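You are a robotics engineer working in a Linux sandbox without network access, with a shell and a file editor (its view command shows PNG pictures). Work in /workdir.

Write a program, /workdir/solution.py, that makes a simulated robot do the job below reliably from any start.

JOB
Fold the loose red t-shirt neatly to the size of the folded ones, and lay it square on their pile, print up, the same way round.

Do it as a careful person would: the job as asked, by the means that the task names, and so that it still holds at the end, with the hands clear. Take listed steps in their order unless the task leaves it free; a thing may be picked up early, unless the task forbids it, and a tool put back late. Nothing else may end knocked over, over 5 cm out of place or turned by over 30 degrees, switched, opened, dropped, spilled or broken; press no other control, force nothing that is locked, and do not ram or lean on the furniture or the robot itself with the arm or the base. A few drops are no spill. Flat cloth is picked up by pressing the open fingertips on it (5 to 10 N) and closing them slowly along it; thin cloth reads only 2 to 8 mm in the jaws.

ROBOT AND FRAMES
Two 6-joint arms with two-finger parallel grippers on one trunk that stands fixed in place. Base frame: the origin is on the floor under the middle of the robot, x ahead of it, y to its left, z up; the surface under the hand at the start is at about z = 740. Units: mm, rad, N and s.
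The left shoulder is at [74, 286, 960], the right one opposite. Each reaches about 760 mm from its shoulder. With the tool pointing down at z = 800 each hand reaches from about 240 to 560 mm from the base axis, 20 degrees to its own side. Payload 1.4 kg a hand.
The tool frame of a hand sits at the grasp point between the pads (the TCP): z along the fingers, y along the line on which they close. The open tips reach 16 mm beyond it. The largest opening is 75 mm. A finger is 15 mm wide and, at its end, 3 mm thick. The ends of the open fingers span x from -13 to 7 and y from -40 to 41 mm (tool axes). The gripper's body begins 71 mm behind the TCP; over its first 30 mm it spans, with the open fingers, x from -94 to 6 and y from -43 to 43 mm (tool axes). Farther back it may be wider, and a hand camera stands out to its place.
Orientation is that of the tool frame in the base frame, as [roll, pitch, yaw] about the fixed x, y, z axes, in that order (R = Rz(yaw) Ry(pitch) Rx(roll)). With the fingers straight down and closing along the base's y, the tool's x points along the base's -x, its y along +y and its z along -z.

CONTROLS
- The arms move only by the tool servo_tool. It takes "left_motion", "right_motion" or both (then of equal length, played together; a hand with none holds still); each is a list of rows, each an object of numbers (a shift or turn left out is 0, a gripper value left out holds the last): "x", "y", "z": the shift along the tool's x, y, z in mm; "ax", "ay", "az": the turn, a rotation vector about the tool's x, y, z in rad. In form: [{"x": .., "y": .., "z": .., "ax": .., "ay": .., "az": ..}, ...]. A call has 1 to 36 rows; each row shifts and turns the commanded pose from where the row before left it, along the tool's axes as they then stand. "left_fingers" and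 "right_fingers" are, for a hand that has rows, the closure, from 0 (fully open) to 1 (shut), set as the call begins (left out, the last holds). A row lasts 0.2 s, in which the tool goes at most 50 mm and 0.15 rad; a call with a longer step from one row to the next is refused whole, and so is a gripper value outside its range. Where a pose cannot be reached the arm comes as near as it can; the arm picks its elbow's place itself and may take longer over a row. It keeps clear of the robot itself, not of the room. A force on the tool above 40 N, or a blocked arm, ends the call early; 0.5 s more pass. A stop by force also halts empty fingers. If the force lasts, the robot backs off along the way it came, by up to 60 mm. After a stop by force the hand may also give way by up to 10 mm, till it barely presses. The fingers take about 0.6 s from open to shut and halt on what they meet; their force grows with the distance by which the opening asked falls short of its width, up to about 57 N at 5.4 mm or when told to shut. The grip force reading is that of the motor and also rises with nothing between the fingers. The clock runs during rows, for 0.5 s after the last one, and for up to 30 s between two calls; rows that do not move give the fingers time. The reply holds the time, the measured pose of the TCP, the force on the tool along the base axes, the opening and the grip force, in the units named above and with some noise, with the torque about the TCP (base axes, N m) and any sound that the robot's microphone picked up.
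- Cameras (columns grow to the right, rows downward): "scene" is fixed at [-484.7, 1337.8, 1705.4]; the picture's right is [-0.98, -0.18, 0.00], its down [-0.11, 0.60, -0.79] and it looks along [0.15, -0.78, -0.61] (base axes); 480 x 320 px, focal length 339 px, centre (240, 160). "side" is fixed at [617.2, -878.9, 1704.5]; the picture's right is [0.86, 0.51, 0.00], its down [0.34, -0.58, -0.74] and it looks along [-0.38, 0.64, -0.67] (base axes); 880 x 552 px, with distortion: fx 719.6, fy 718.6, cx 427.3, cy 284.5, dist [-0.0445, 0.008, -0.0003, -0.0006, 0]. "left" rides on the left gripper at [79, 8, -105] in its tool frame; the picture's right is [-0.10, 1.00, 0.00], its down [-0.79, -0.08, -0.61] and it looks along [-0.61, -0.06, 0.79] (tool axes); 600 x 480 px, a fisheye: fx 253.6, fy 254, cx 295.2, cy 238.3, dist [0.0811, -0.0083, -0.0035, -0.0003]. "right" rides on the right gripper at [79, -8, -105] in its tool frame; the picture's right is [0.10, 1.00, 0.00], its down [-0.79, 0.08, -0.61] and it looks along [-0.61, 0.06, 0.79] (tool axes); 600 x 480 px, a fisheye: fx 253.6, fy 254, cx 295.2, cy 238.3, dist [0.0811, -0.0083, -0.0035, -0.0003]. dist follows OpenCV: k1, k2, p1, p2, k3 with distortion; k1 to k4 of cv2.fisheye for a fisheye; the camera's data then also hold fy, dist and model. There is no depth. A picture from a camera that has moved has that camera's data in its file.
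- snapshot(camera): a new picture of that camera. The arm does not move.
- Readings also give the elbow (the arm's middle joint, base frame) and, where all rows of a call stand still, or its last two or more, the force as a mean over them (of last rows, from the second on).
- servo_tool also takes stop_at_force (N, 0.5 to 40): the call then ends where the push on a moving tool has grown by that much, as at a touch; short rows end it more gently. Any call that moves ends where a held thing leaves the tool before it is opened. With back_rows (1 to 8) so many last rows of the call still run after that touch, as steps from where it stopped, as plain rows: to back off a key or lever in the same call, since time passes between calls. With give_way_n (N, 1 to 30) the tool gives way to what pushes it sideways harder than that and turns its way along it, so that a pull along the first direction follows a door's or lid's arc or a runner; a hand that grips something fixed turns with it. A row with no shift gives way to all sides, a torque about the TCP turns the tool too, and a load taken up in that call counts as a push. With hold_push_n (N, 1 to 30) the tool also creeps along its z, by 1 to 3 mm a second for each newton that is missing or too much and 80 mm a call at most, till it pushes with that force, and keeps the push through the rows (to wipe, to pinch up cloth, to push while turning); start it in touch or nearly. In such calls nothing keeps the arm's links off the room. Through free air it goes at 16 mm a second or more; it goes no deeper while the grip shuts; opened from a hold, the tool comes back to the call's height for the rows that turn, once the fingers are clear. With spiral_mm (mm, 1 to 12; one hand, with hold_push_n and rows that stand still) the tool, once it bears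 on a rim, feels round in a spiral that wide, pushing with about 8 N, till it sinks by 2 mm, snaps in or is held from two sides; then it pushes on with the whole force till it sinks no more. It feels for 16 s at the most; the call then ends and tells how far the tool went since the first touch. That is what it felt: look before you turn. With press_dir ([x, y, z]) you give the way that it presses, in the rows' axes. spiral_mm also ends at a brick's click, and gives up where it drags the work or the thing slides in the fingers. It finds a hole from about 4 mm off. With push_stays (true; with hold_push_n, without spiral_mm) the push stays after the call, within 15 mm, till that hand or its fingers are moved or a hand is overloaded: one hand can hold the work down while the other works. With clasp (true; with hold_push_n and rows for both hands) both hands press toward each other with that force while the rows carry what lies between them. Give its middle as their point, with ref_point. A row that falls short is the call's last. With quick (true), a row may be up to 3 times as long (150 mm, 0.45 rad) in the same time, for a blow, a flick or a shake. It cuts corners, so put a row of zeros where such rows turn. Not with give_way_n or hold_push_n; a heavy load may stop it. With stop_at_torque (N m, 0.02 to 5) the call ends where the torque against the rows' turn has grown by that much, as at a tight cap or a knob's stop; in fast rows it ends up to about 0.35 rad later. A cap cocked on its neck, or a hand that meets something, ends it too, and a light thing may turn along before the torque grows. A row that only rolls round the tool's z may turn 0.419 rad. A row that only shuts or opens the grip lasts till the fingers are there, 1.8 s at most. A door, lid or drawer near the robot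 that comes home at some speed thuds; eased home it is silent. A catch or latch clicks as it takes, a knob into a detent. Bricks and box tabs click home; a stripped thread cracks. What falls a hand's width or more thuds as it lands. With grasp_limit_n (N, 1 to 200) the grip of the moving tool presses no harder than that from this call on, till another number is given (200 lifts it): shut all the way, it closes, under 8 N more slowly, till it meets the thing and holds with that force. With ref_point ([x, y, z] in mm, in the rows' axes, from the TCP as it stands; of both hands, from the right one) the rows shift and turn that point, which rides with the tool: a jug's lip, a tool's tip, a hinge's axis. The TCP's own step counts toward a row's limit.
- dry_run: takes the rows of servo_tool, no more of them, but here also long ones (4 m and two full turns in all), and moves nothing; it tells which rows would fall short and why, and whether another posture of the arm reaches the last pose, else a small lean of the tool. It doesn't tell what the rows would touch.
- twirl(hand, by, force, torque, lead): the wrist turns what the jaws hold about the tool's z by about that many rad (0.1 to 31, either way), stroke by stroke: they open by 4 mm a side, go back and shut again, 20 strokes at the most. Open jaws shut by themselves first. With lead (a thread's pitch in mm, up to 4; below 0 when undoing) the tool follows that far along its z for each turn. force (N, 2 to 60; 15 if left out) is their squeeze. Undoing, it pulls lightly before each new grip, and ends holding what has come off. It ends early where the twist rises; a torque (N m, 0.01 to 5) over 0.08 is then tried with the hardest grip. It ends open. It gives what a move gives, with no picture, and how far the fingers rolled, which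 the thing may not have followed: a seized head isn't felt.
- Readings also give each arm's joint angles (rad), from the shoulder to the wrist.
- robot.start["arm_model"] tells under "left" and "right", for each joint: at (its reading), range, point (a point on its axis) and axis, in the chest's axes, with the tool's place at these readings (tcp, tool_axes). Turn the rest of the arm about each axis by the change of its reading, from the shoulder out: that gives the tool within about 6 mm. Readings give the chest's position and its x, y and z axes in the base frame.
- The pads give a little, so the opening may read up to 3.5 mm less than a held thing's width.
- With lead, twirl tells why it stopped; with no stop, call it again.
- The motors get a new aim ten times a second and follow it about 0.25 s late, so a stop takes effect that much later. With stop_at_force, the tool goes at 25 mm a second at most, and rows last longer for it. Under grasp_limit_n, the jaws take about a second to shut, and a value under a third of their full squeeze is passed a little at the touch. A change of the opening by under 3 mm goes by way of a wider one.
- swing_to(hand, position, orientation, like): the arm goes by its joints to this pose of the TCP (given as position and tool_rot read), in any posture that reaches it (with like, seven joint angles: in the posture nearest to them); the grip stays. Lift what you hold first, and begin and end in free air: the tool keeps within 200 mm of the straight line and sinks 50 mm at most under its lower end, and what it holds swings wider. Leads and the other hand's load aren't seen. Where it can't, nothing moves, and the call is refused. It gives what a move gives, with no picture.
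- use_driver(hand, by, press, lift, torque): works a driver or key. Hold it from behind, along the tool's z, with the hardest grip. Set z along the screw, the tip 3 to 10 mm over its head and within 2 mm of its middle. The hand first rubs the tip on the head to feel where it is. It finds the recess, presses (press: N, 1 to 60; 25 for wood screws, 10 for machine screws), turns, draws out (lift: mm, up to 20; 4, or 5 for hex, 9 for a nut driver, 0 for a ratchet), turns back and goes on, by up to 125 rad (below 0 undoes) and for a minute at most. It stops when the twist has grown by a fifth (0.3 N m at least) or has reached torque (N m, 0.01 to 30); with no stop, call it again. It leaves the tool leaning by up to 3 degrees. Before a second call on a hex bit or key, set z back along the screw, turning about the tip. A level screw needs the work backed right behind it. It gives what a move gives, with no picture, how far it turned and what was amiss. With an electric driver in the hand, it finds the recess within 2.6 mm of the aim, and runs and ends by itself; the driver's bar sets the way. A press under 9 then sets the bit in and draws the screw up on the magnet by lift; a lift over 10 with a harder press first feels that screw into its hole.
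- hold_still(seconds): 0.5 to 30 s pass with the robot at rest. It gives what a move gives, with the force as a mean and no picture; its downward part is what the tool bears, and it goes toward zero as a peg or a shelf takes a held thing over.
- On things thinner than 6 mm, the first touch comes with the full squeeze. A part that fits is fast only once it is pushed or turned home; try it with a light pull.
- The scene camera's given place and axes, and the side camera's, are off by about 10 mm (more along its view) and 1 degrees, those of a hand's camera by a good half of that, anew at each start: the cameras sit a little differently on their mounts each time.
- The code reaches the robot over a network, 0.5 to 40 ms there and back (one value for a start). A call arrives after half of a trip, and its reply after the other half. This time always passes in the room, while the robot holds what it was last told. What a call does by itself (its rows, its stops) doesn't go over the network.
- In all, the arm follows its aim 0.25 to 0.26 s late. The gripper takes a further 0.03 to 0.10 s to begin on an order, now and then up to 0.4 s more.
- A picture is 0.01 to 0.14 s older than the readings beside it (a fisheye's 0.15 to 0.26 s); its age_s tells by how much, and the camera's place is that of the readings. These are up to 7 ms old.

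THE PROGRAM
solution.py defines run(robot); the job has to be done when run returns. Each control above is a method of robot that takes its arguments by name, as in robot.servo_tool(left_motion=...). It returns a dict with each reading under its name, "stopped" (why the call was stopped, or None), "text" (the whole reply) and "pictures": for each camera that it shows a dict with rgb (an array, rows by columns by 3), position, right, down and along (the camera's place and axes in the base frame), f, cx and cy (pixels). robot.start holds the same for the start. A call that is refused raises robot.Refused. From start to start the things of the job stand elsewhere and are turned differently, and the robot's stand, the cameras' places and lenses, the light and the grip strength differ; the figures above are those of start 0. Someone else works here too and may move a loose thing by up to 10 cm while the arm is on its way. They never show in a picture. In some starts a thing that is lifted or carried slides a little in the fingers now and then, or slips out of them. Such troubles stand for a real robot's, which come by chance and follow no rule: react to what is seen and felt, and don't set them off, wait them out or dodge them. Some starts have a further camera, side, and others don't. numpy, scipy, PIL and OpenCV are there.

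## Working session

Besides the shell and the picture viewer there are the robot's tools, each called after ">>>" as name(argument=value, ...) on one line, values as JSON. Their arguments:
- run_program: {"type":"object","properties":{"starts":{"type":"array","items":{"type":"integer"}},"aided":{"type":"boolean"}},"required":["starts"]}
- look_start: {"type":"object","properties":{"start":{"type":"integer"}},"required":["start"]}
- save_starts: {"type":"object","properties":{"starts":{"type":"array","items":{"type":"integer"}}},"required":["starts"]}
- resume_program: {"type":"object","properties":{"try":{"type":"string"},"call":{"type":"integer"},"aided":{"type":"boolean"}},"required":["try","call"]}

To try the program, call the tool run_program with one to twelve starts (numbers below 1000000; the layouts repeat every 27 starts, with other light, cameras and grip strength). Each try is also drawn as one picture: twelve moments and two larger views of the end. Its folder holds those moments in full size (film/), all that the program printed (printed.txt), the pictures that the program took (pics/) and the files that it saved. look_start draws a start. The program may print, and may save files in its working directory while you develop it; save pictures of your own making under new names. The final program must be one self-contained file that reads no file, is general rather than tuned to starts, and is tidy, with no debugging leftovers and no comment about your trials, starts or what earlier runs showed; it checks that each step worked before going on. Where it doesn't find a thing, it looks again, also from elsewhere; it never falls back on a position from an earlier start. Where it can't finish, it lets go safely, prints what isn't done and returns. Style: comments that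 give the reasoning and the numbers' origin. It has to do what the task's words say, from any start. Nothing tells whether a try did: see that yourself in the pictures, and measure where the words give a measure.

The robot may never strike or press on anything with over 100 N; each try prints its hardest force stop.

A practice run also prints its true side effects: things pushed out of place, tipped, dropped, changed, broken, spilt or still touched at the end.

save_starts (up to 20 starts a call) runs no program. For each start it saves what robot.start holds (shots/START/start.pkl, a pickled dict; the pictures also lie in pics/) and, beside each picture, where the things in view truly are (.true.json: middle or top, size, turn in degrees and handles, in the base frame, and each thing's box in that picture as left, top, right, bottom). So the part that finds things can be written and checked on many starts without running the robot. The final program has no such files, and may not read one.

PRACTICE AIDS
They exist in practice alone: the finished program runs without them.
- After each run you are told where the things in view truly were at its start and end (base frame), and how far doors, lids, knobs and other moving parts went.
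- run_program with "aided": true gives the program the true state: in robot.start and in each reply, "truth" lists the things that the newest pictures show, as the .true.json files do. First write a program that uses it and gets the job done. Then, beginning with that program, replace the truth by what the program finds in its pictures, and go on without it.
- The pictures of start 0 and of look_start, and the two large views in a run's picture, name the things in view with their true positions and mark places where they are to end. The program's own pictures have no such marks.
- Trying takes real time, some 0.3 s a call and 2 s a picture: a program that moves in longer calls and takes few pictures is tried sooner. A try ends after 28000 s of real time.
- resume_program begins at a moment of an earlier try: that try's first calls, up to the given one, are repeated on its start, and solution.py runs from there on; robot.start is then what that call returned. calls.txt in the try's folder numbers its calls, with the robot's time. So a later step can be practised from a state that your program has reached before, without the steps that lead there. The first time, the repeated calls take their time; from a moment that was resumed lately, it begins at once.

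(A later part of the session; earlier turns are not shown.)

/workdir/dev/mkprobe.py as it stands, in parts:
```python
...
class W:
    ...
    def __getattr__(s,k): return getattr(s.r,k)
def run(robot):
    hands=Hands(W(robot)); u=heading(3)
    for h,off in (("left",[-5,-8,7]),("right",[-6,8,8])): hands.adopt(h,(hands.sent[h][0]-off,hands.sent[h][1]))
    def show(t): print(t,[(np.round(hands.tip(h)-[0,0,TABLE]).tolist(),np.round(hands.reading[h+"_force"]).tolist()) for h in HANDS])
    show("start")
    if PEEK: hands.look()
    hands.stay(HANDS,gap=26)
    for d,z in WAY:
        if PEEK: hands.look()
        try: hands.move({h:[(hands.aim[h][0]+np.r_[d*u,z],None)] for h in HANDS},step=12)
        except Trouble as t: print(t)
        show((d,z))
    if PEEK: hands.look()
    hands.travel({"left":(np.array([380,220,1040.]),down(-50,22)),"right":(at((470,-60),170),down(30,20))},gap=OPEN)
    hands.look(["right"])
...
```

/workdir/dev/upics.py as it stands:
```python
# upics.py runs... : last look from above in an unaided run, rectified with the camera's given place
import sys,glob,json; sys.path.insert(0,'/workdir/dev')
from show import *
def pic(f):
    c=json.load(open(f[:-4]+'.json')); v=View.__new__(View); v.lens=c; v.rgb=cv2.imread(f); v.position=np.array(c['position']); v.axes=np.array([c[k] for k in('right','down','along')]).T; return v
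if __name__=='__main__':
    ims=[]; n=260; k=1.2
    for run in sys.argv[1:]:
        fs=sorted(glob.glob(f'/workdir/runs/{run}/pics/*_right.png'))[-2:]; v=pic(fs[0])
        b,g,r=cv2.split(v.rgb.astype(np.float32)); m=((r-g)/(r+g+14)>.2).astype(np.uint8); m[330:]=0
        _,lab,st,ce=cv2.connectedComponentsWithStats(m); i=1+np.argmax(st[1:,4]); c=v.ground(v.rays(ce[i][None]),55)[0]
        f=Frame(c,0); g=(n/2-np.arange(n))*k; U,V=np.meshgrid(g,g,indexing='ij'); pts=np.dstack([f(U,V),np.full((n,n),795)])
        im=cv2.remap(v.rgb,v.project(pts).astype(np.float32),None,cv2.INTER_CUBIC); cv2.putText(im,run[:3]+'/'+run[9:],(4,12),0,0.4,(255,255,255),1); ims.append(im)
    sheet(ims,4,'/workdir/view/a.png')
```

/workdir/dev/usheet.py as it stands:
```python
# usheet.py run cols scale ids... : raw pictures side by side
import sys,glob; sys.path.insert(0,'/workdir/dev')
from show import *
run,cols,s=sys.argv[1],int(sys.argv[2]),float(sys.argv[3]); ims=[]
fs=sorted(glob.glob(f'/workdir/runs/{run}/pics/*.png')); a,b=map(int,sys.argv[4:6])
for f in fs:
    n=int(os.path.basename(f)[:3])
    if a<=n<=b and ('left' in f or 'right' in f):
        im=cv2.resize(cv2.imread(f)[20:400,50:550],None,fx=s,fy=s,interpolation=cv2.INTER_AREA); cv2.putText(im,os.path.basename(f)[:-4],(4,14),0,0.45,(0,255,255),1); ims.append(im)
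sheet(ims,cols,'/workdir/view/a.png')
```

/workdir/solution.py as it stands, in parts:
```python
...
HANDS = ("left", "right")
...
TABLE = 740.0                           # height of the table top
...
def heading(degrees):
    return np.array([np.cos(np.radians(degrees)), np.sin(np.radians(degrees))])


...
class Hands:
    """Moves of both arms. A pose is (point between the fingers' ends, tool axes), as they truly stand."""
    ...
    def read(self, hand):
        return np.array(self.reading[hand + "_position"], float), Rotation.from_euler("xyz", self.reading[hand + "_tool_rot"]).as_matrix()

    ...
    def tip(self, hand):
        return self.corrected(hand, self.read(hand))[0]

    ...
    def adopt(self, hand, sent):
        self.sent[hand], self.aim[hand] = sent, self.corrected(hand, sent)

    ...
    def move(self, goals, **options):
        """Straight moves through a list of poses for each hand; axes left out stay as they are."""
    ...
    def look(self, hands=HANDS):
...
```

>>> run_program(starts=[162,163,165,167,169,170,171,172,173,174,175,179], aided=false)

```text
start 162: the program ran to its end; ended at 220 s after 157 calls; force stops 0; side effects: none; picture: runs/074_start162/film.png
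truly, at the start (base frame, mm): red t-shirt middle [416.0, -30.0, 744.0], its own corners (two of the hem, then the upper outer ends) [[177.0, 99.0, 756.0], [415.0, -132.0, 749.0], [579.0, -242.0, 743.0], [469.0, 28.0, 748.0]], the middle of its top edge [601.0, 24.0, 742.0], 82% lying open; red tape gun middle [356.0, 385.0, 769.0], turned 0.0 degrees; folded red t-shirt middle [400.0, -462.0, 771.0], turned -73.0 degrees; folded red t-shirt middle [409.0, -451.0, 750.0], turned -75.0 degrees
truly, at the end (base frame, mm): red t-shirt middle [391.0, -465.0, 793.0], its own corners (two of the hem, then the upper outer ends) [[469.0, -404.0, 791.0], [476.0, -446.0, 788.0], [416.0, -399.0, 800.0], [423.0, -484.0, 790.0]], the middle of its top edge [492.0, -427.0, 785.0], 28% lying open; folded red t-shirt middle [400.0, -462.0, 771.0], turned -73.0 degrees; folded red t-shirt middle [409.0, -451.0, 750.0], turned -75.0 degrees; red tape gun middle [356.0, 385.0, 769.0], turned 0.0 degrees
truly, parts that move: brown carton right wall turns from 90 (shut) to 0 (open) degrees: 2 at the start, 2 to 2 on the way, 2 at the end; brown carton right bottom flap turns from 90 (shut) to 0 (open) degrees: -0 at the start, -0 to -0 on the way, -0 at the end; brown carton right top flap turns from 90 (shut) to 0 (open) degrees: -0 at the start, -0 to -0 on the way, -0 at the end; brown carton back wall turns from 90 (shut) to 0 (open) degrees: 178 at the start, 178 to 178 on the way, 178 at the end; brown carton back bottom flap turns from 90 (shut) to 0 (open) degrees: 0 at the start, 0 to 0 on the way, 0 at the end; brown carton back top flap turns from 90 (shut) to 0 (open) degrees: 0 at the start, 0 to 0 on the way, 0 at the end
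Done: the shirt measures 223 x 197 mm on a pile of 225 x 191 mm, is turned by 1 degrees, reaches 7 mm beyond the pile and has its collar 6 mm off its middle.

start 163: the program ran to its end; ended at 220 s after 163 calls; force stops 0; side effects: none; picture: runs/074_start163/film.png
truly, at the start (base frame, mm): red t-shirt middle [479.0, 29.0, 744.0], its own corners (two of the hem, then the upper outer ends) [[270.0, 201.0, 756.0], [459.0, -70.0, 750.0], [599.0, -211.0, 743.0], [543.0, 76.0, 749.0]], the middle of its top edge [672.0, 46.0, 742.0], 82% lying open; folded red t-shirt middle [442.0, -420.0, 771.0], turned -97.0 degrees; folded red t-shirt middle [452.0, -423.0, 750.0], turned -100.0 degrees
truly, at the end (base frame, mm): red t-shirt middle [431.0, -418.0, 793.0], its own corners (two of the hem, then the upper outer ends) [[532.0, -407.0, 791.0], [520.0, -457.0, 793.0], [477.0, -368.0, 803.0], [408.0, -418.0, 787.0]], the middle of its top edge [541.0, -433.0, 786.0], 27% lying open; folded red t-shirt middle [442.0, -420.0, 771.0], turned -97.0 degrees; folded red t-shirt middle [452.0, -423.0, 750.0], turned -100.0 degrees; red tape gun middle [406.0, 435.0, 769.0], turned 0.0 degrees
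truly, parts that move: brown carton back bottom flap turns from 90 (shut) to 0 (open) degrees: 0 at the start, 0 to 0 on the way, 0 at the end; brown carton back wall turns from 90 (shut) to 0 (open) degrees: 178 at the start, 178 to 178 on the way, 178 at the end; brown carton right top flap turns from 90 (shut) to 0 (open) degrees: -0 at the start, -0 to -0 on the way, -0 at the end; brown carton back top flap turns from 90 (shut) to 0 (open) degrees: 0 at the start, 0 to 0 on the way, 0 at the end; brown carton right bottom flap turns from 90 (shut) to 0 (open) degrees: -0 at the start, -0 to -0 on the way, -0 at the end; brown carton right wall turns from 90 (shut) to 0 (open) degrees: 2 at the start, 2 to 2 on the way, 2 at the end
Done: the shirt measures 222 x 199 mm on a pile of 224 x 191 mm, is turned by -3 degrees, reaches 8 mm beyond the pile and has its collar 3 mm off its middle.

start 165: the program ran to its end; ended at 220 s after 159 calls; force stops 0; side effects: none; picture: runs/074_start165/film.png
truly, at the start (base frame, mm): red t-shirt middle [472.0, 84.0, 744.0], its own corners (two of the hem, then the upper outer ends) [[381.0, 339.0, 756.0], [404.0, 9.0, 749.0], [452.0, -183.0, 743.0], [552.0, 91.0, 749.0]], the middle of its top edge [647.0, 0.0, 742.0], 82% lying open; folded red t-shirt middle [434.0, -334.0, 771.0], turned -98.0 degrees; folded red t-shirt middle [444.0, -338.0, 750.0], turned -101.0 degrees; red tape gun middle [406.0, 485.0, 769.0], turned 0.0 degrees
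truly, at the end (base frame, mm): red t-shirt middle [439.0, -331.0, 793.0], its own corners (two of the hem, then the upper outer ends) [[540.0, -318.0, 791.0], [519.0, -381.0, 789.0], [495.0, -288.0, 804.0], [410.0, -319.0, 790.0]], the middle of its top edge [551.0, -348.0, 790.0], 29% lying open; folded red t-shirt middle [434.0, -334.0, 771.0], turned -98.0 degrees; folded red t-shirt middle [444.0, -338.0, 750.0], turned -101.0 degrees; red tape gun middle [406.0, 485.0, 769.0], turned 0.0 degrees
truly, parts that move: brown carton back bottom flap turns from 90 (shut) to 0 (open) degrees: 0 at the start, 0 to 0 on the way, 0 at the end; brown carton right top flap turns from 90 (shut) to 0 (open) degrees: -0 at the start, -0 to -0 on the way, -0 at the end; brown carton back wall turns from 90 (shut) to 0 (open) degrees: 178 at the start, 178 to 178 on the way, 178 at the end; brown carton right bottom flap turns from 90 (shut) to 0 (open) degrees: -0 at the start, -0 to -0 on the way, -0 at the end; brown carton right wall turns from 90 (shut) to 0 (open) degrees: 2 at the start, 2 to 2 on the way, 2 at the end
Done: the shirt measures 232 x 208 mm on a pile of 223 x 190 mm, is turned by -2 degrees, reaches 20 mm beyond the pile and has its collar 1 mm off its middle.

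start 167: the program ran to its end; ended at 221 s after 159 calls; force stops 0; side effects: none; picture: runs/074_start167/film.png
truly, at the start (base frame, mm): red t-shirt middle [498.0, 49.0, 744.0], its own corners (two of the hem, then the upper outer ends) [[316.0, 250.0, 756.0], [464.0, -46.0, 750.0], [582.0, -206.0, 743.0], [569.0, 86.0, 749.0]], the middle of its top edge [692.0, 38.0, 742.0], 82% lying open; folded red t-shirt middle [459.0, -414.0, 771.0], turned -74.0 degrees; red tape gun middle [405.0, 435.0, 769.0], turned 0.0 degrees; folded red t-shirt middle [468.0, -402.0, 750.0], turned -77.0 degrees
truly, at the end (base frame, mm): red t-shirt middle [447.0, -420.0, 794.0], its own corners (two of the hem, then the upper outer ends) [[526.0, -375.0, 792.0], [538.0, -421.0, 796.0], [482.0, -358.0, 801.0], [428.0, -422.0, 789.0]], the middle of its top edge [555.0, -388.0, 783.0], 27% lying open; folded red t-shirt middle [459.0, -414.0, 771.0], turned -74.0 degrees; folded red t-shirt middle [468.0, -402.0, 750.0], turned -77.0 degrees; red tape gun middle [405.0, 435.0, 769.0], turned 0.0 degrees
truly, parts that move: brown carton back bottom flap turns from 90 (shut) to 0 (open) degrees: 0 at the start, 0 to 0 on the way, 0 at the end; brown carton back wall turns from 90 (shut) to 0 (open) degrees: 178 at the start, 178 to 178 on the way, 178 at the end; brown carton right top flap turns from 90 (shut) to 0 (open) degrees: -0 at the start, -0 to -0 on the way, -0 at the end; brown carton back top flap turns from 90 (shut) to 0 (open) degrees: 0 at the start, 0 to 0 on the way, 0 at the end; brown carton right bottom flap turns from 90 (shut) to 0 (open) degrees: -0 at the start, -0 to -0 on the way, -0 at the end; brown carton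 right wall turns from 90 (shut) to 0 (open) degrees: 2 at the start, 2 to 2 on the way, 2 at the end
Done: the shirt measures 223 x 196 mm on a pile of 224 x 190 mm, is turned by 0 degrees, reaches 7 mm beyond the pile and has its collar 4 mm off its middle.

start 169: the program ran to its end; ended at 176 s after 143 calls; force stops 0; side effects: child tee is still touched; picture: runs/074_start169/film.png
truly, at the start (base frame, mm): red t-shirt middle [378.0, -34.0, 744.0], its own corners (two of the hem, then the upper outer ends) [[235.0, 197.0, 756.0], [327.0, -121.0, 749.0], [416.0, -299.0, 743.0], [454.0, -9.0, 749.0]], the middle of its top edge [567.0, -78.0, 742.0], 81% lying open; red tape gun middle [356.0, 385.0, 769.0], turned 0.0 degrees; folded red t-shirt middle [399.0, -470.0, 771.0], turned -94.0 degrees; folded red t-shirt middle [409.0, -471.0, 750.0], turned -97.0 degrees
truly, at the end (base frame, mm): red t-shirt middle [372.0, -311.0, 774.0], its own corners (two of the hem, then the upper outer ends) [[348.0, -206.0, 749.0], [350.0, -153.0, 757.0], [404.0, -298.0, 741.0], [385.0, -549.0, 862.0]], the middle of its top edge [298.0, -331.0, 752.0], 34% lying open; folded red t-shirt middle [399.0, -470.0, 771.0], turned -94.0 degrees; folded red t-shirt middle [409.0, -471.0, 750.0], turned -97.0 degrees
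truly, parts that move: brown carton right wall turns from 90 (shut) to 0 (open) degrees: 2 at the start, 2 to 2 on the way, 2 at the end; brown carton right bottom flap turns from 90 (shut) to 0 (open) degrees: -0 at the start, -0 to -0 on the way, -0 at the end; brown carton right top flap turns from 90 (shut) to 0 (open) degrees: -0 at the start, -0 to -0 on the way, -0 at the end; brown carton back wall turns from 90 (shut) to 0 (open) degrees: 178 at the start, 178 to 178 on the way, 178 at the end; brown carton back bottom flap turns from 90 (shut) to 0 (open) degrees: 0 at the start, 0 to 0 on the way, 0 at the end; brown carton back top flap turns from 90 (shut) to 0 (open) degrees: 0 at the start, 0 to 0 on the way, 0 at the end
Not done: fold the shirt across, lay it on the pile, have it lie square on the pile (the shirt does not lie where it was seen).

start 170: the program ran to its end; ended at 269 s after 205 calls; force stops 0; side effects: none; picture: runs/074_start170/film.png
truly, at the start (base frame, mm): red t-shirt middle [431.0, 148.0, 744.0], its own corners (two of the hem, then the upper outer ends) [[246.0, 346.0, 755.0], [398.0, 52.0, 749.0], [518.0, -105.0, 743.0], [501.0, 186.0, 749.0]], the middle of its top edge [624.0, 140.0, 742.0], 82% lying open; folded red t-shirt middle [364.0, -326.0, 771.0], turned -91.0 degrees; folded red t-shirt middle [374.0, -325.0, 750.0], turned -94.0 degrees; red tape gun middle [405.0, 535.0, 769.0], turned 0.0 degrees
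truly, at the end (base frame, mm): red t-shirt middle [359.0, -329.0, 793.0], its own corners (two of the hem, then the upper outer ends) [[445.0, -311.0, 791.0], [456.0, -374.0, 795.0], [383.0, -267.0, 801.0], [418.0, -360.0, 787.0]], the middle of its top edge [468.0, -354.0, 787.0], 28% lying open; folded red t-shirt middle [364.0, -326.0, 771.0], turned -91.0 degrees; folded red t-shirt middle [374.0, -325.0, 750.0], turned -94.0 degrees; red tape gun middle [405.0, 535.0, 769.0], turned 0.0 degrees
truly, parts that move: brown carton right bottom flap turns from 90 (shut) to 0 (open) degrees: -0 at the start, -0 to -0 on the way, -0 at the end; brown carton right wall turns from 90 (shut) to 0 (open) degrees: 2 at the start, 2 to 2 on the way, 2 at the end
Done: the shirt measures 226 x 202 mm on a pile of 223 x 190 mm, is turned by -2 degrees, reaches 13 mm beyond the pile and has its collar 21 mm off its middle.

start 171: the program ran to its end; ended at 217 s after 161 calls; force stops 0; side effects: none; picture: runs/074_start171/film.png
truly, at the start (base frame, mm): red t-shirt middle [398.0, 57.0, 744.0], its own corners (two of the hem, then the upper outer ends) [[195.0, 236.0, 756.0], [374.0, -41.0, 749.0], [510.0, -187.0, 743.0], [464.0, 102.0, 749.0]], the middle of its top edge [592.0, 68.0, 742.0], 82% lying open; folded red t-shirt middle [426.0, -397.0, 771.0], turned -85.0 degrees; folded red t-shirt middle [439.0, -389.0, 750.0], turned -88.0 degrees; red tape gun middle [356.0, 435.0, 769.0], turned 0.0 degrees
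truly, at the end (base frame, mm): red t-shirt middle [414.0, -393.0, 793.0], its own corners (two of the hem, then the upper outer ends) [[523.0, -349.0, 792.0], [524.0, -415.0, 789.0], [434.0, -337.0, 803.0], [391.0, -404.0, 789.0]], the middle of its top edge [515.0, -384.0, 789.0], 28% lying open; folded red t-shirt middle [426.0, -397.0, 771.0], turned -85.0 degrees; folded red t-shirt middle [439.0, -389.0, 750.0], turned -88.0 degrees; red tape gun middle [356.0, 435.0, 769.0], turned 0.0 degrees
truly, parts that move: brown carton right wall turns from 90 (shut) to 0 (open) degrees: 2 at the start, 2 to 2 on the way, 2 at the end; brown carton back wall turns from 90 (shut) to 0 (open) degrees: 178 at the start, 178 to 178 on the way, 178 at the end; brown carton back top flap turns from 90 (shut) to 0 (open) degrees: 0 at the start, 0 to 0 on the way, 0 at the end; brown carton back bottom flap turns from 90 (shut) to 0 (open) degrees: 0 at the start, 0 to 0 on the way, 0 at the end; brown carton right top flap turns from 90 (shut) to 0 (open) degrees: -0 at the start, -0 to -0 on the way, -0 at the end; brown carton right bottom flap turns from 90 (shut) to 0 (open) degrees: -0 at the start, -0 to -0 on the way, -0 at the end
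Done: the shirt measures 216 x 204 mm on a pile of 222 x 190 mm, is turned by 1 degrees, reaches 11 mm beyond the pile and has its collar 5 mm off its middle.

start 172: the program ran to its end; ended at 224 s after 158 calls; force stops 0; side effects: none; picture: runs/074_start172/film.png
truly, at the start (base frame, mm): red t-shirt middle [509.0, -50.0, 744.0], its own corners (two of the hem, then the upper outer ends) [[292.0, 113.0, 756.0], [492.0, -150.0, 750.0], [639.0, -285.0, 743.0], [571.0, 0.0, 749.0]], the middle of its top edge [701.0, -25.0, 742.0], 82% lying open; folded red t-shirt middle [394.0, -468.0, 771.0], turned -80.0 degrees; folded red t-shirt middle [405.0, -456.0, 750.0], turned -82.0 degrees; red tape gun middle [406.0, 385.0, 769.0], turned 0.0 degrees
truly, at the end (base frame, mm): red t-shirt middle [383.0, -472.0, 793.0], its own corners (two of the hem, then the upper outer ends) [[459.0, -407.0, 791.0], [460.0, -472.0, 787.0], [424.0, -412.0, 795.0], [411.0, -504.0, 792.0]], the middle of its top edge [499.0, -451.0, 783.0], 29% lying open; folded red t-shirt middle [393.0, -468.0, 771.0], turned -80.0 degrees; folded red t-shirt middle [404.0, -456.0, 750.0], turned -83.0 degrees; red tape gun middle [406.0, 385.0, 769.0], turned 0.0 degrees
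truly, parts that move: brown carton right bottom flap turns from 90 (shut) to 0 (open) degrees: -0 at the start, -0 to -0 on the way, -0 at the end; brown carton right wall turns from 90 (shut) to 0 (open) degrees: 2 at the start, 2 to 2 on the way, 2 at the end; brown carton back bottom flap turns from 90 (shut) to 0 (open) degrees: 0 at the start, 0 to 0 on the way, 0 at the end; brown carton back wall turns from 90 (shut) to 0 (open) degrees: 178 at the start, 178 to 178 on the way, 178 at the end; brown carton right top flap turns from 90 (shut) to 0 (open) degrees: -0 at the start, -0 to -0 on the way, -0 at the end; brown carton back top flap turns from 90 (shut) to 0 (open) degrees: 0 at the start, 0 to 0 on the way, 0 at the end
Done: the shirt measures 233 x 204 mm on a pile of 228 x 193 mm, is turned by 1 degrees, reaches 7 mm beyond the pile and has its collar 0 mm off its middle.

start 173: the program ran to its end; ended at 245 s after 174 calls; force stops 0; side effects: none; picture: runs/074_start173/film.png
truly, at the start (base frame, mm): red t-shirt middle [535.0, 58.0, 744.0], its own corners (two of the hem, then the upper outer ends) [[395.0, 291.0, 756.0], [483.0, -28.0, 749.0], [568.0, -207.0, 743.0], [611.0, 81.0, 749.0]], the middle of its top edge [723.0, 11.0, 742.0], 82% lying open; folded red t-shirt middle [584.0, -349.0, 771.0], turned -104.0 degrees; folded red t-shirt middle [593.0, -349.0, 750.0], turned -107.0 degrees; red tape gun middle [456.0, 485.0, 769.0], turned 0.0 degrees
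truly, at the end (base frame, mm): red t-shirt middle [576.0, -351.0, 793.0], its own corners (two of the hem, then the upper outer ends) [[668.0, -357.0, 792.0], [644.0, -408.0, 793.0], [638.0, -313.0, 796.0], [606.0, -385.0, 786.0]], the middle of its top edge [688.0, -376.0, 783.0], 29% lying open; folded red t-shirt middle [583.0, -350.0, 771.0], turned -105.0 degrees; folded red t-shirt middle [593.0, -349.0, 750.0], turned -107.0 degrees; red tape gun middle [456.0, 485.0, 769.0], turned 0.0 degrees
truly, parts that move: brown carton right bottom flap turns from 90 (shut) to 0 (open) degrees: -0 at the start, -0 to -0 on the way, -0 at the end; brown carton back bottom flap turns from 90 (shut) to 0 (open) degrees: 0 at the start, 0 to 0 on the way, 0 at the end; brown carton right wall turns from 90 (shut) to 0 (open) degrees: 2 at the start, 2 to 2 on the way, 2 at the end
Done: the shirt measures 224 x 202 mm on a pile of 221 x 188 mm, is turned by -3 degrees, reaches 12 mm beyond the pile and has its collar 6 mm off its middle.

start 174: the program ran to its end; ended at 219 s after 160 calls; force stops 0; side effects: none; picture: runs/074_start174/film.png
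truly, at the start (base frame, mm): red t-shirt middle [433.0, -52.0, 744.0], its own corners (two of the hem, then the upper outer ends) [[328.0, 199.0, 756.0], [368.0, -129.0, 749.0], [427.0, -319.0, 743.0], [511.0, -40.0, 749.0]], the middle of its top edge [611.0, -126.0, 742.0], 81% lying open; folded red t-shirt middle [317.0, -488.0, 771.0], turned -91.0 degrees; folded red t-shirt middle [327.0, -486.0, 750.0], turned -93.0 degrees; red tape gun middle [356.0, 335.0, 769.0], turned 0.0 degrees
truly, at the end (base frame, mm): red t-shirt middle [308.0, -494.0, 795.0], its own corners (two of the hem, then the upper outer ends) [[393.0, -492.0, 793.0], [389.0, -530.0, 794.0], [356.0, -439.0, 811.0], [268.0, -486.0, 797.0]], the middle of its top edge [428.0, -496.0, 783.0], 27% lying open; folded red t-shirt middle [316.0, -489.0, 771.0], turned -91.0 degrees; folded red t-shirt middle [327.0, -486.0, 750.0], turned -93.0 degrees; red tape gun middle [356.0, 335.0, 769.0], turned 0.0 degrees; brown carton right top flap middle [414.0, 515.0, 744.0], turned to -0.0 degrees (shut 90.0, open 0.0); brown carton back wall middle [337.0, 550.0, 751.0], turned to 178.0 degrees (shut 90.0, open 0.0); brown carton back top flap middle [418.0, 550.0, 751.0], turned to 0.0 degrees (shut 90.0, open 0.0)
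truly, parts that move: brown carton right wall turns from 90 (shut) to 0 (open) degrees: 2 at the start, 2 to 2 on the way, 2 at the end; brown carton right bottom flap turns from 90 (shut) to 0 (open) degrees: -0 at the start, -0 to -0 on the way, -0 at the end; brown carton back wall turns from 90 (shut) to 0 (open) degrees: 178 at the start, 178 to 178 on the way, 178 at the end; brown carton back bottom flap turns from 90 (shut) to 0 (open) degrees: 0 at the start, 0 to 0 on the way, 0 at the end; brown carton back top flap turns from 90 (shut) to 0 (open) degrees: 0 at the start, 0 to 0 on the way, 0 at the end; brown carton right top flap turns from 90 (shut) to 0 (open) degrees: -0 at the start, -0 to -0 on the way, -0 at the end
Done: the shirt measures 226 x 196 mm on a pile of 223 x 189 mm, is turned by -4 degrees, reaches 12 mm beyond the pile and has its collar 4 mm off its middle.

start 175: the program ran to its end; ended at 219 s after 162 calls; force stops 0; side effects: none; picture: runs/074_start175/film.png
truly, at the start (base frame, mm): red t-shirt middle [431.0, 72.0, 744.0], its own corners (two of the hem, then the upper outer ends) [[209.0, 229.0, 756.0], [417.0, -29.0, 749.0], [568.0, -159.0, 743.0], [491.0, 123.0, 749.0]], the middle of its top edge [622.0, 103.0, 742.0], 82% lying open; folded red t-shirt middle [338.0, -342.0, 771.0], turned -90.0 degrees; red tape gun middle [355.0, 485.0, 769.0], turned 0.0 degrees; folded red t-shirt middle [348.0, -339.0, 750.0], turned -92.0 degrees
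truly, at the end (base frame, mm): red t-shirt middle [321.0, -343.0, 795.0], its own corners (two of the hem, then the upper outer ends) [[417.0, -332.0, 793.0], [427.0, -369.0, 794.0], [352.0, -281.0, 810.0], [271.0, -345.0, 796.0]], the middle of its top edge [432.0, -352.0, 794.0], 26% lying open; folded red t-shirt middle [338.0, -342.0, 771.0], turned -90.0 degrees; folded red t-shirt middle [348.0, -339.0, 750.0], turned -92.0 degrees; red tape gun middle [355.0, 485.0, 769.0], turned 0.0 degrees
truly, parts that move: brown carton right bottom flap turns from 90 (shut) to 0 (open) degrees: -0 at the start, -0 to -0 on the way, -0 at the end; brown carton back wall turns from 90 (shut) to 0 (open) degrees: 178 at the start, 178 to 178 on the way, 178 at the end; brown carton right wall turns from 90 (shut) to 0 (open) degrees: 2 at the start, 2 to 2 on the way, 2 at the end; brown carton right top flap turns from 90 (shut) to 0 (open) degrees: -0 at the start, -0 to -0 on the way, -0 at the end
Done: the shirt measures 217 x 190 mm on a pile of 223 x 190 mm, is turned by -1 degrees, reaches 5 mm beyond the pile and has its collar 7 mm off its middle.

start 179: the program ran to its end; ended at 236 s after 174 calls; force stops 0; side effects: none; picture: runs/074_start179/film.png
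truly, at the start (base frame, mm): red t-shirt middle [437.0, 57.0, 744.0], its own corners (two of the hem, then the upper outer ends) [[315.0, 299.0, 756.0], [379.0, -26.0, 749.0], [451.0, -211.0, 743.0], [515.0, 74.0, 749.0]], the middle of its top edge [621.0, -5.0, 742.0], 82% lying open; folded red t-shirt middle [432.0, -341.0, 771.0], turned -102.0 degrees; folded red t-shirt middle [441.0, -342.0, 750.0], turned -104.0 degrees; red tape gun middle [355.0, 485.0, 769.0], turned 0.0 degrees
truly, at the end (base frame, mm): red t-shirt middle [436.0, -333.0, 793.0], its own corners (two of the hem, then the upper outer ends) [[530.0, -315.0, 792.0], [504.0, -394.0, 788.0], [487.0, -302.0, 806.0], [460.0, -368.0, 786.0]], the middle of its top edge [545.0, -348.0, 782.0], 29% lying open; folded red t-shirt middle [432.0, -341.0, 771.0], turned -102.0 degrees; folded red t-shirt middle [441.0, -342.0, 750.0], turned -104.0 degrees; red tape gun middle [355.0, 485.0, 769.0], turned 0.0 degrees
truly, parts that move: brown carton right top flap turns from 90 (shut) to 0 (open) degrees: -0 at the start, -0 to -0 on the way, -0 at the end; brown carton back wall turns from 90 (shut) to 0 (open) degrees: 178 at the start, 178 to 178 on the way, 178 at the end; brown carton back top flap turns from 90 (shut) to 0 (open) degrees: 0 at the start, 0 to 0 on the way, 0 at the end; brown carton right wall turns from 90 (shut) to 0 (open) degrees: 2 at the start, 2 to 2 on the way, 2 at the end; brown carton right bottom flap turns from 90 (shut) to 0 (open) degrees: -0 at the start, -0 to -0 on the way, -0 at the end
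Done: the shirt measures 225 x 210 mm on a pile of 222 x 188 mm, is turned by -3 degrees, reaches 17 mm beyond the pile and has its collar 3 mm off its middle.
```

```bash
cd /workdir && cat runs/074_start169/printed.txt && python3 dev/uover.py 0 $(ls runs | grep ^074_ | grep -v 169) && cp view/a.png view/b.png; ls runs/074_start169/pics | grep png | tr '\n' ' '; sed -n 84,145p runs/074_start169/calls.txt | tr '\n' ';'; python3 dev/usheet.py 074_start169 5 0.56 84 200
```

```text
Not done: fold the shirt across, lay it on the pile, have it lie square on the pile (the shirt does not lie where it was seen).
162 pile 212x178 | fold +2 collar +5 right +9 left +8
163 pile 215x183 | fold +5 collar +8 right +9 left +16
165 pile 207x175 | fold -3 collar +18 right +10 left +21
167 pile 212x178 | fold +4 collar +6 right +8 left +8
170 pile 202x170 | fold +2 collar +7 right +11 left +6
171 pile 215x181 | fold +1 collar +1 right +6 left +19
172 pile 220x183 | fold +6 collar +9 right +11 left +7
173 pile 221x187 | fold +11 collar +5 right +24 left -1 | fold +5 collar +10 right +11 left +9
174 pile 213x179 | fold +2 collar +13 right +14 left +1
175 pile 210x177 | fold +3 collar -1 right +4 left +8
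179 pile 209x175 | fold -5 collar +13 right +14 left +21
000_left.png 000_right.png 000_scene.png 000_side.png 002_left.png 003_right.png 005_left.png 007_right.png 009_left.png 010_right.png 012_left.png 014_right.png 016_left.png 017_right.png 020_left.png 021_right.png 023_left.png 024_right.png 027_left.png 028_right.png 030_left.png 031_right.png 033_left.png 034_right.png 037_left.png 038_right.png 040_right.png 043_right.png 045_left.png 047_right.png 049_left.png 050_right.png 061_left.png 062_right.png 065_right.png 084_left.png 087_left.png 103_left.png 104_right.png 106_right.png 107_left.png 121_left.png 122_right.png 124_left.png 125_right.png 127_left.png 128_right.png 138_left.png 139_right.png 141_left.png 142_right.png 144_left.png 145_right.png 154_left.png 155_right.png 158_left.png 159_right.png 161_left.png 162_right.png 84 114.7 s servo_tool;85 115.1 s snapshot;86 115.2 s snapshot;87 117.3 s servo_tool;88 117.8 s snapshot;89 117.8 s snapshot;90 119.0 s servo_tool;91 119.9 s servo_tool;92 122.1 s servo_tool;93 124.9 s servo_tool;94 125.7 s servo_tool;95 128.9 s servo_tool;96 129.9 s servo_tool;97 130.8 s servo_tool;98 131.8 s servo_tool;99 134.3 s servo_tool;100 134.8 s snapshot;101 134.8 s snapshot;102 136.2 s servo_tool;103 136.6 s snapshot;104 136.7 s snapshot;105 140.1 s servo_tool;106 140.6 s snapshot;107 140.6 s snapshot;108 141.5 s servo_tool;109 142.4 s servo_tool;110 143.2 s servo_tool;111 144.1 s servo_tool;112 145.3 s servo_tool;113 146.5 s servo_tool;114 148.9 s servo_tool;115 149.4 s snapshot;116 149.4 s snapshot;117 150.9 s servo_tool;118 151.3 s snapshot;119 151.4 s snapshot;120 154.5 s servo_tool;121 155.0 s snapshot;122 155.0 s snapshot;123 155.9 s servo_tool;124 156.9 s servo_tool;125 157.7 s servo_tool;126 158.6 s servo_tool;127 159.9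 s servo_tool;128 161.1 s servo_tool;129 163.5 s servo_tool;130 163.9 s snapshot;131 164.0 s snapshot;132 165.3 s servo_tool;133 165.8 s snapshot;134 165.8 s snapshot;135 169.4 s servo_tool;136 169.8 s snapshot;137 169.9 s snapshot;138 170.8 s servo_tool;139 172.0 s servo_tool;140 172.7 s servo_tool;141 173.7 s servo_tool;142 174.9 s servo_tool;143 176.0 s servo_tool;
```

View /workdir/view/b.png

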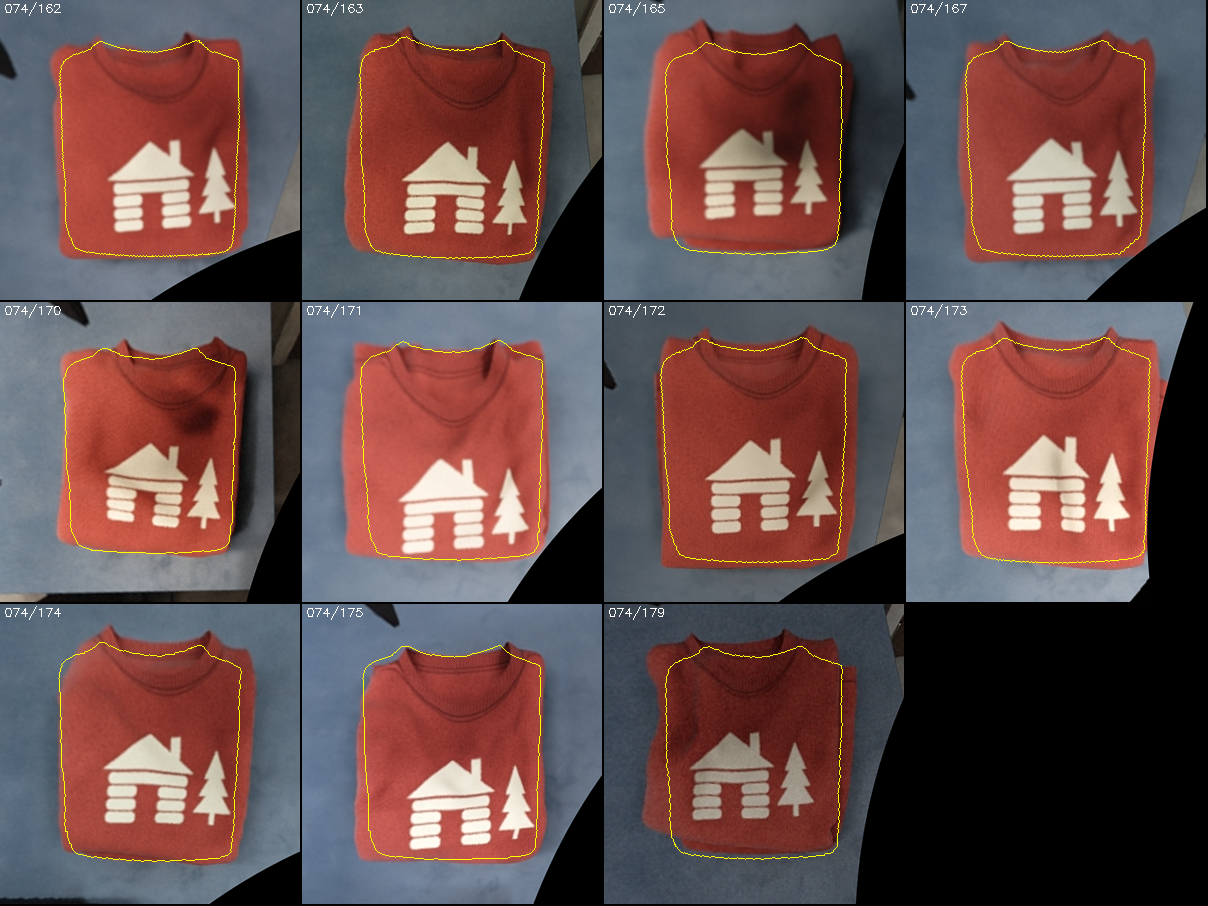

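View /workdir/view/a.png

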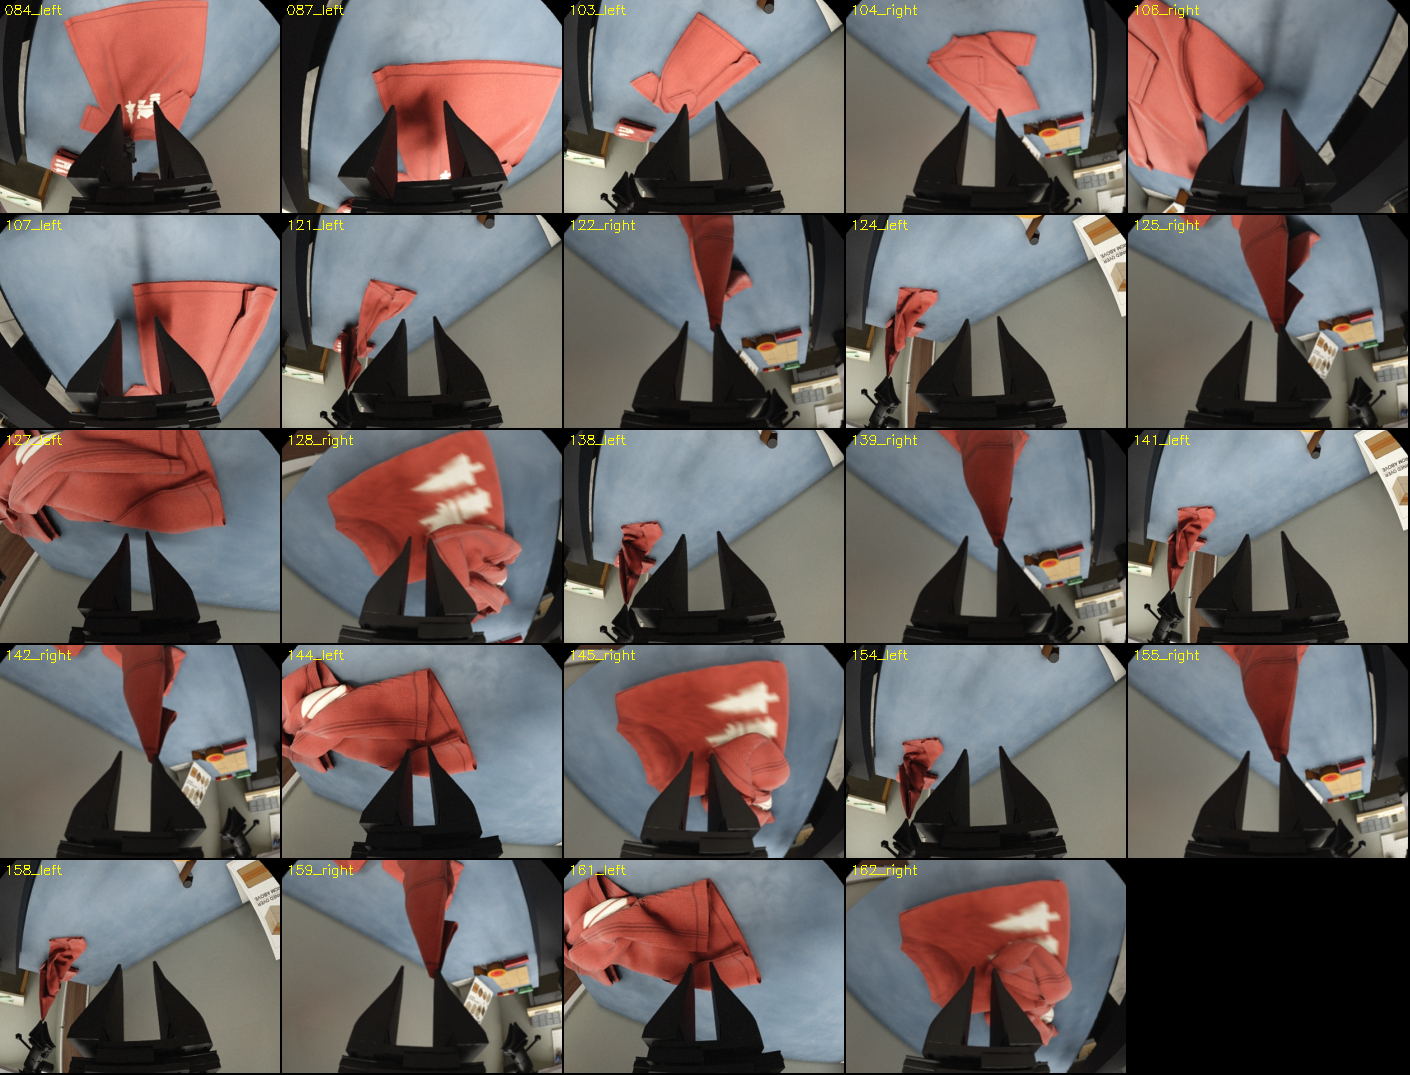

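```bash
cd /workdir && python3 - <<'E'
s=open('dev/mkprobe.py').read()
head=s[:s.index('def run(robot):')]
body='''def run(robot):
    hands=Hands(W(robot)); u=heading(0); R=["right"]
    for h,off in (("left",[-3,0,3]),("right",[-3,0,3])): hands.adopt(h,(hands.sent[h][0]-off,hands.sent[h][1]))
    def show(t):
        hands.look(R); T=[x for x in hands.reading.get("truth",[]) if x["name"]=="red t-shirt"]
        print(t,np.round(hands.tip("right")-[0,0,TABLE]).tolist(),hands.reading["right_finger_gap"],[(x["top_z"],x["own_corners"][3]) for x in T])
    def go(d,z,who=HANDS,**k): hands.move({h:[(hands.aim[h][0]+np.r_[d*u,z],None)] for h in who},**k)
    exec(WAY)
\'\'\'
open('/workdir/solution.py','w').write(src)
'''
open('dev/mkprobe2.py','w').write(head.replace("WAY=%s","WAY=%r")+body)
E
python3 dev/mkprobe2.py 'show("held")
hands.stay(HANDS,gap=26); show("open")
go(22,2,step=12); show("stroke")
go(0,70); show("up")
hands.stay(HANDS,gap=75); show("wide")
hands.stay(R,gap=0); hands.stay(R,gap=40); show("shut-open")
go(0,-66,R); go(-25,0,R,step=12); go(0,66,R); show("back")
'
```

```text
(no output)
```

>>> resume_program(try="074_start169", call=96, aided=true)

```text
start 169: the program ran to its end; ended at 146 s after 16 calls; force stops 0; side effects: none; picture: runs/075_start169/film.png
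truly, at the start (base frame, mm): red t-shirt middle [378.0, -34.0, 744.0], its own corners (two of the hem, then the upper outer ends) [[235.0, 197.0, 756.0], [327.0, -121.0, 749.0], [416.0, -299.0, 743.0], [454.0, -9.0, 749.0]], the middle of its top edge [567.0, -78.0, 742.0], 81% lying open; red tape gun middle [356.0, 385.0, 769.0], turned 0.0 degrees; folded red t-shirt middle [399.0, -470.0, 771.0], turned -94.0 degrees; folded red t-shirt middle [409.0, -471.0, 750.0], turned -97.0 degrees
truly, at the end (base frame, mm): red t-shirt middle [531.0, -11.0, 747.0], its own corners (two of the hem, then the upper outer ends) [[531.0, 210.0, 750.0], [559.0, 208.0, 757.0], [457.0, -121.0, 745.0], [571.0, -128.0, 760.0]], the middle of its top edge [518.0, -208.0, 742.0], 50% lying open; red tape gun middle [356.0, 385.0, 769.0], turned 0.0 degrees; folded red t-shirt middle [409.0, -471.0, 750.0], turned -97.0 degrees; folded red t-shirt middle [399.0, -470.0, 771.0], turned -94.0 degrees; brown carton back top flap middle [418.0, 600.0, 751.0], turned to 0.0 degrees (shut 90.0, open 0.0); brown carton right wall middle [337.0, 565.0, 744.0], turned to 2.0 degrees (shut 90.0, open 0.0)
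truly, parts that move: brown carton right wall turns from 90 (shut) to 0 (open) degrees: 2 at the start, 2 to 2 on the way, 2 at the end; brown carton right bottom flap turns from 90 (shut) to 0 (open) degrees: -0 at the start, -0 to -0 on the way, -0 at the end; brown carton back wall turns from 90 (shut) to 0 (open) degrees: 178 at the start, 178 to 178 on the way, 178 at the end; brown carton back bottom flap turns from 90 (shut) to 0 (open) degrees: 0 at the start, 0 to 0 on the way, 0 at the end; brown carton back top flap turns from 90 (shut) to 0 (open) degrees: 0 at the start, 0 to 0 on the way, 0 at the end
held [575.0, -115.0, 20.0] 1.6 [(775.0, [570.0, -127.0, 753.0])]
open [574.0, -116.0, 19.0] 25.7 [(771.0, [561.0, -129.0, 750.0])]
stroke [592.0, -115.0, 20.0] 25.7 [(771.0, [575.0, -128.0, 752.0])]
up [593.0, -117.0, 71.0] 25.7 [(805.0, [577.0, -127.0, 794.0])]
wide [594.0, -116.0, 75.0] 74.9 [(804.0, [559.0, -131.0, 792.0])]
shut-open [594.0, -116.0, 78.0] 40.2 [(810.0, [572.0, -129.0, 800.0])]
back [567.0, -119.0, 73.0] 40.2 [(769.0, [571.0, -128.0, 760.0])]
```

```bash
cd /workdir && cp dev/old/solution_074.py solution.py && python3 dev/usheet.py 075_start169 4 0.7 108 300
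```

```text
(no output)
```

View /workdir/view/a.png

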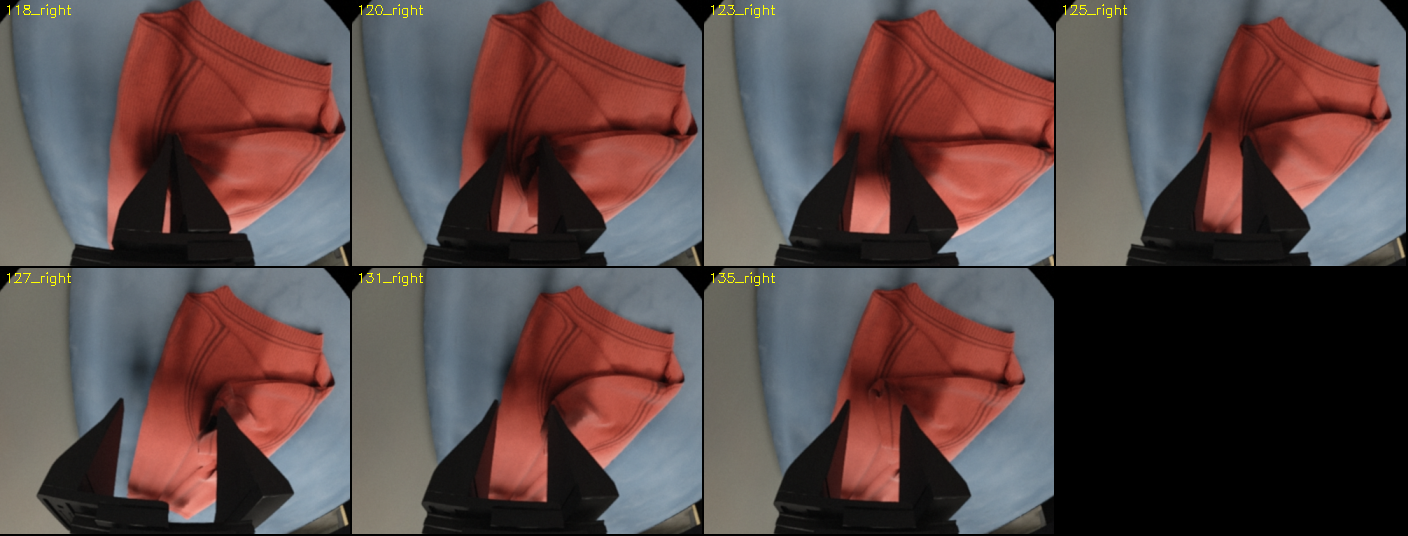

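```bash
cd /workdir && python3 dev/mkprobe2.py 'hands.stay(HANDS,gap=26)
go(22,2,step=12)
hands.stay(HANDS,gap=OPEN)
go(0,70); show("up")
'
```

```text
(no output)
```

>>> resume_program(try="074_start169", call=96, aided=true)

```text
start 169: the program ran to its end; ended at 135 s after 5 calls; force stops 0; side effects: child tee is still touched; picture: runs/076_start169/film.png
truly, at the start (base frame, mm): red t-shirt middle [378.0, -34.0, 744.0], its own corners (two of the hem, then the upper outer ends) [[235.0, 197.0, 756.0], [327.0, -121.0, 749.0], [416.0, -299.0, 743.0], [454.0, -9.0, 749.0]], the middle of its top edge [567.0, -78.0, 742.0], 81% lying open; red tape gun middle [356.0, 385.0, 769.0], turned 0.0 degrees; folded red t-shirt middle [399.0, -470.0, 771.0], turned -94.0 degrees; folded red t-shirt middle [409.0, -471.0, 750.0], turned -97.0 degrees
truly, at the end (base frame, mm): red t-shirt middle [531.0, -11.0, 748.0], its own corners (two of the hem, then the upper outer ends) [[530.0, 211.0, 750.0], [558.0, 209.0, 757.0], [460.0, -121.0, 747.0], [555.0, -132.0, 789.0]], the middle of its top edge [523.0, -207.0, 742.0], 50% lying open; red tape gun middle [356.0, 385.0, 769.0], turned 0.0 degrees; folded red t-shirt middle [409.0, -471.0, 750.0], turned -97.0 degrees; folded red t-shirt middle [399.0, -470.0, 771.0], turned -94.0 degrees; brown carton back top flap middle [418.0, 600.0, 751.0], turned to 0.0 degrees (shut 90.0, open 0.0)
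truly, parts that move: brown carton back top flap turns from 90 (shut) to 0 (open) degrees: 0 at the start, 0 to 0 on the way, 0 at the end; brown carton back wall turns from 90 (shut) to 0 (open) degrees: 178 at the start, 178 to 178 on the way, 178 at the end
up [591.0, -116.0, 74.0] 74.9 [(802.0, [555.0, -132.0, 789.0])]
```

```bash
cd /workdir && cp dev/old/solution_074.py solution.py
```

```text
(no output)
```

```bash
cd /workdir && cmp solution.py runs/074_start179/solution.py && cmp solution.py runs/074_start162/solution.py && echo "identical to the tested program" && python3 -m pyflakes solution.py 2>/dev/null; grep -nE '\bopen\(|pickle|imread|imwrite|truth|np\.load|TODO' solution.py; grep -n '^import\|^from\|^def run' solution.py
```

```text
identical to the tested program
13:import time
14:from contextlib import contextmanager, suppress
16:import cv2
17:import numpy as np
18:from scipy.spatial import ConvexHull, cKDTree
19:from scipy.spatial.transform import Rotation
1311:def run(robot):
```

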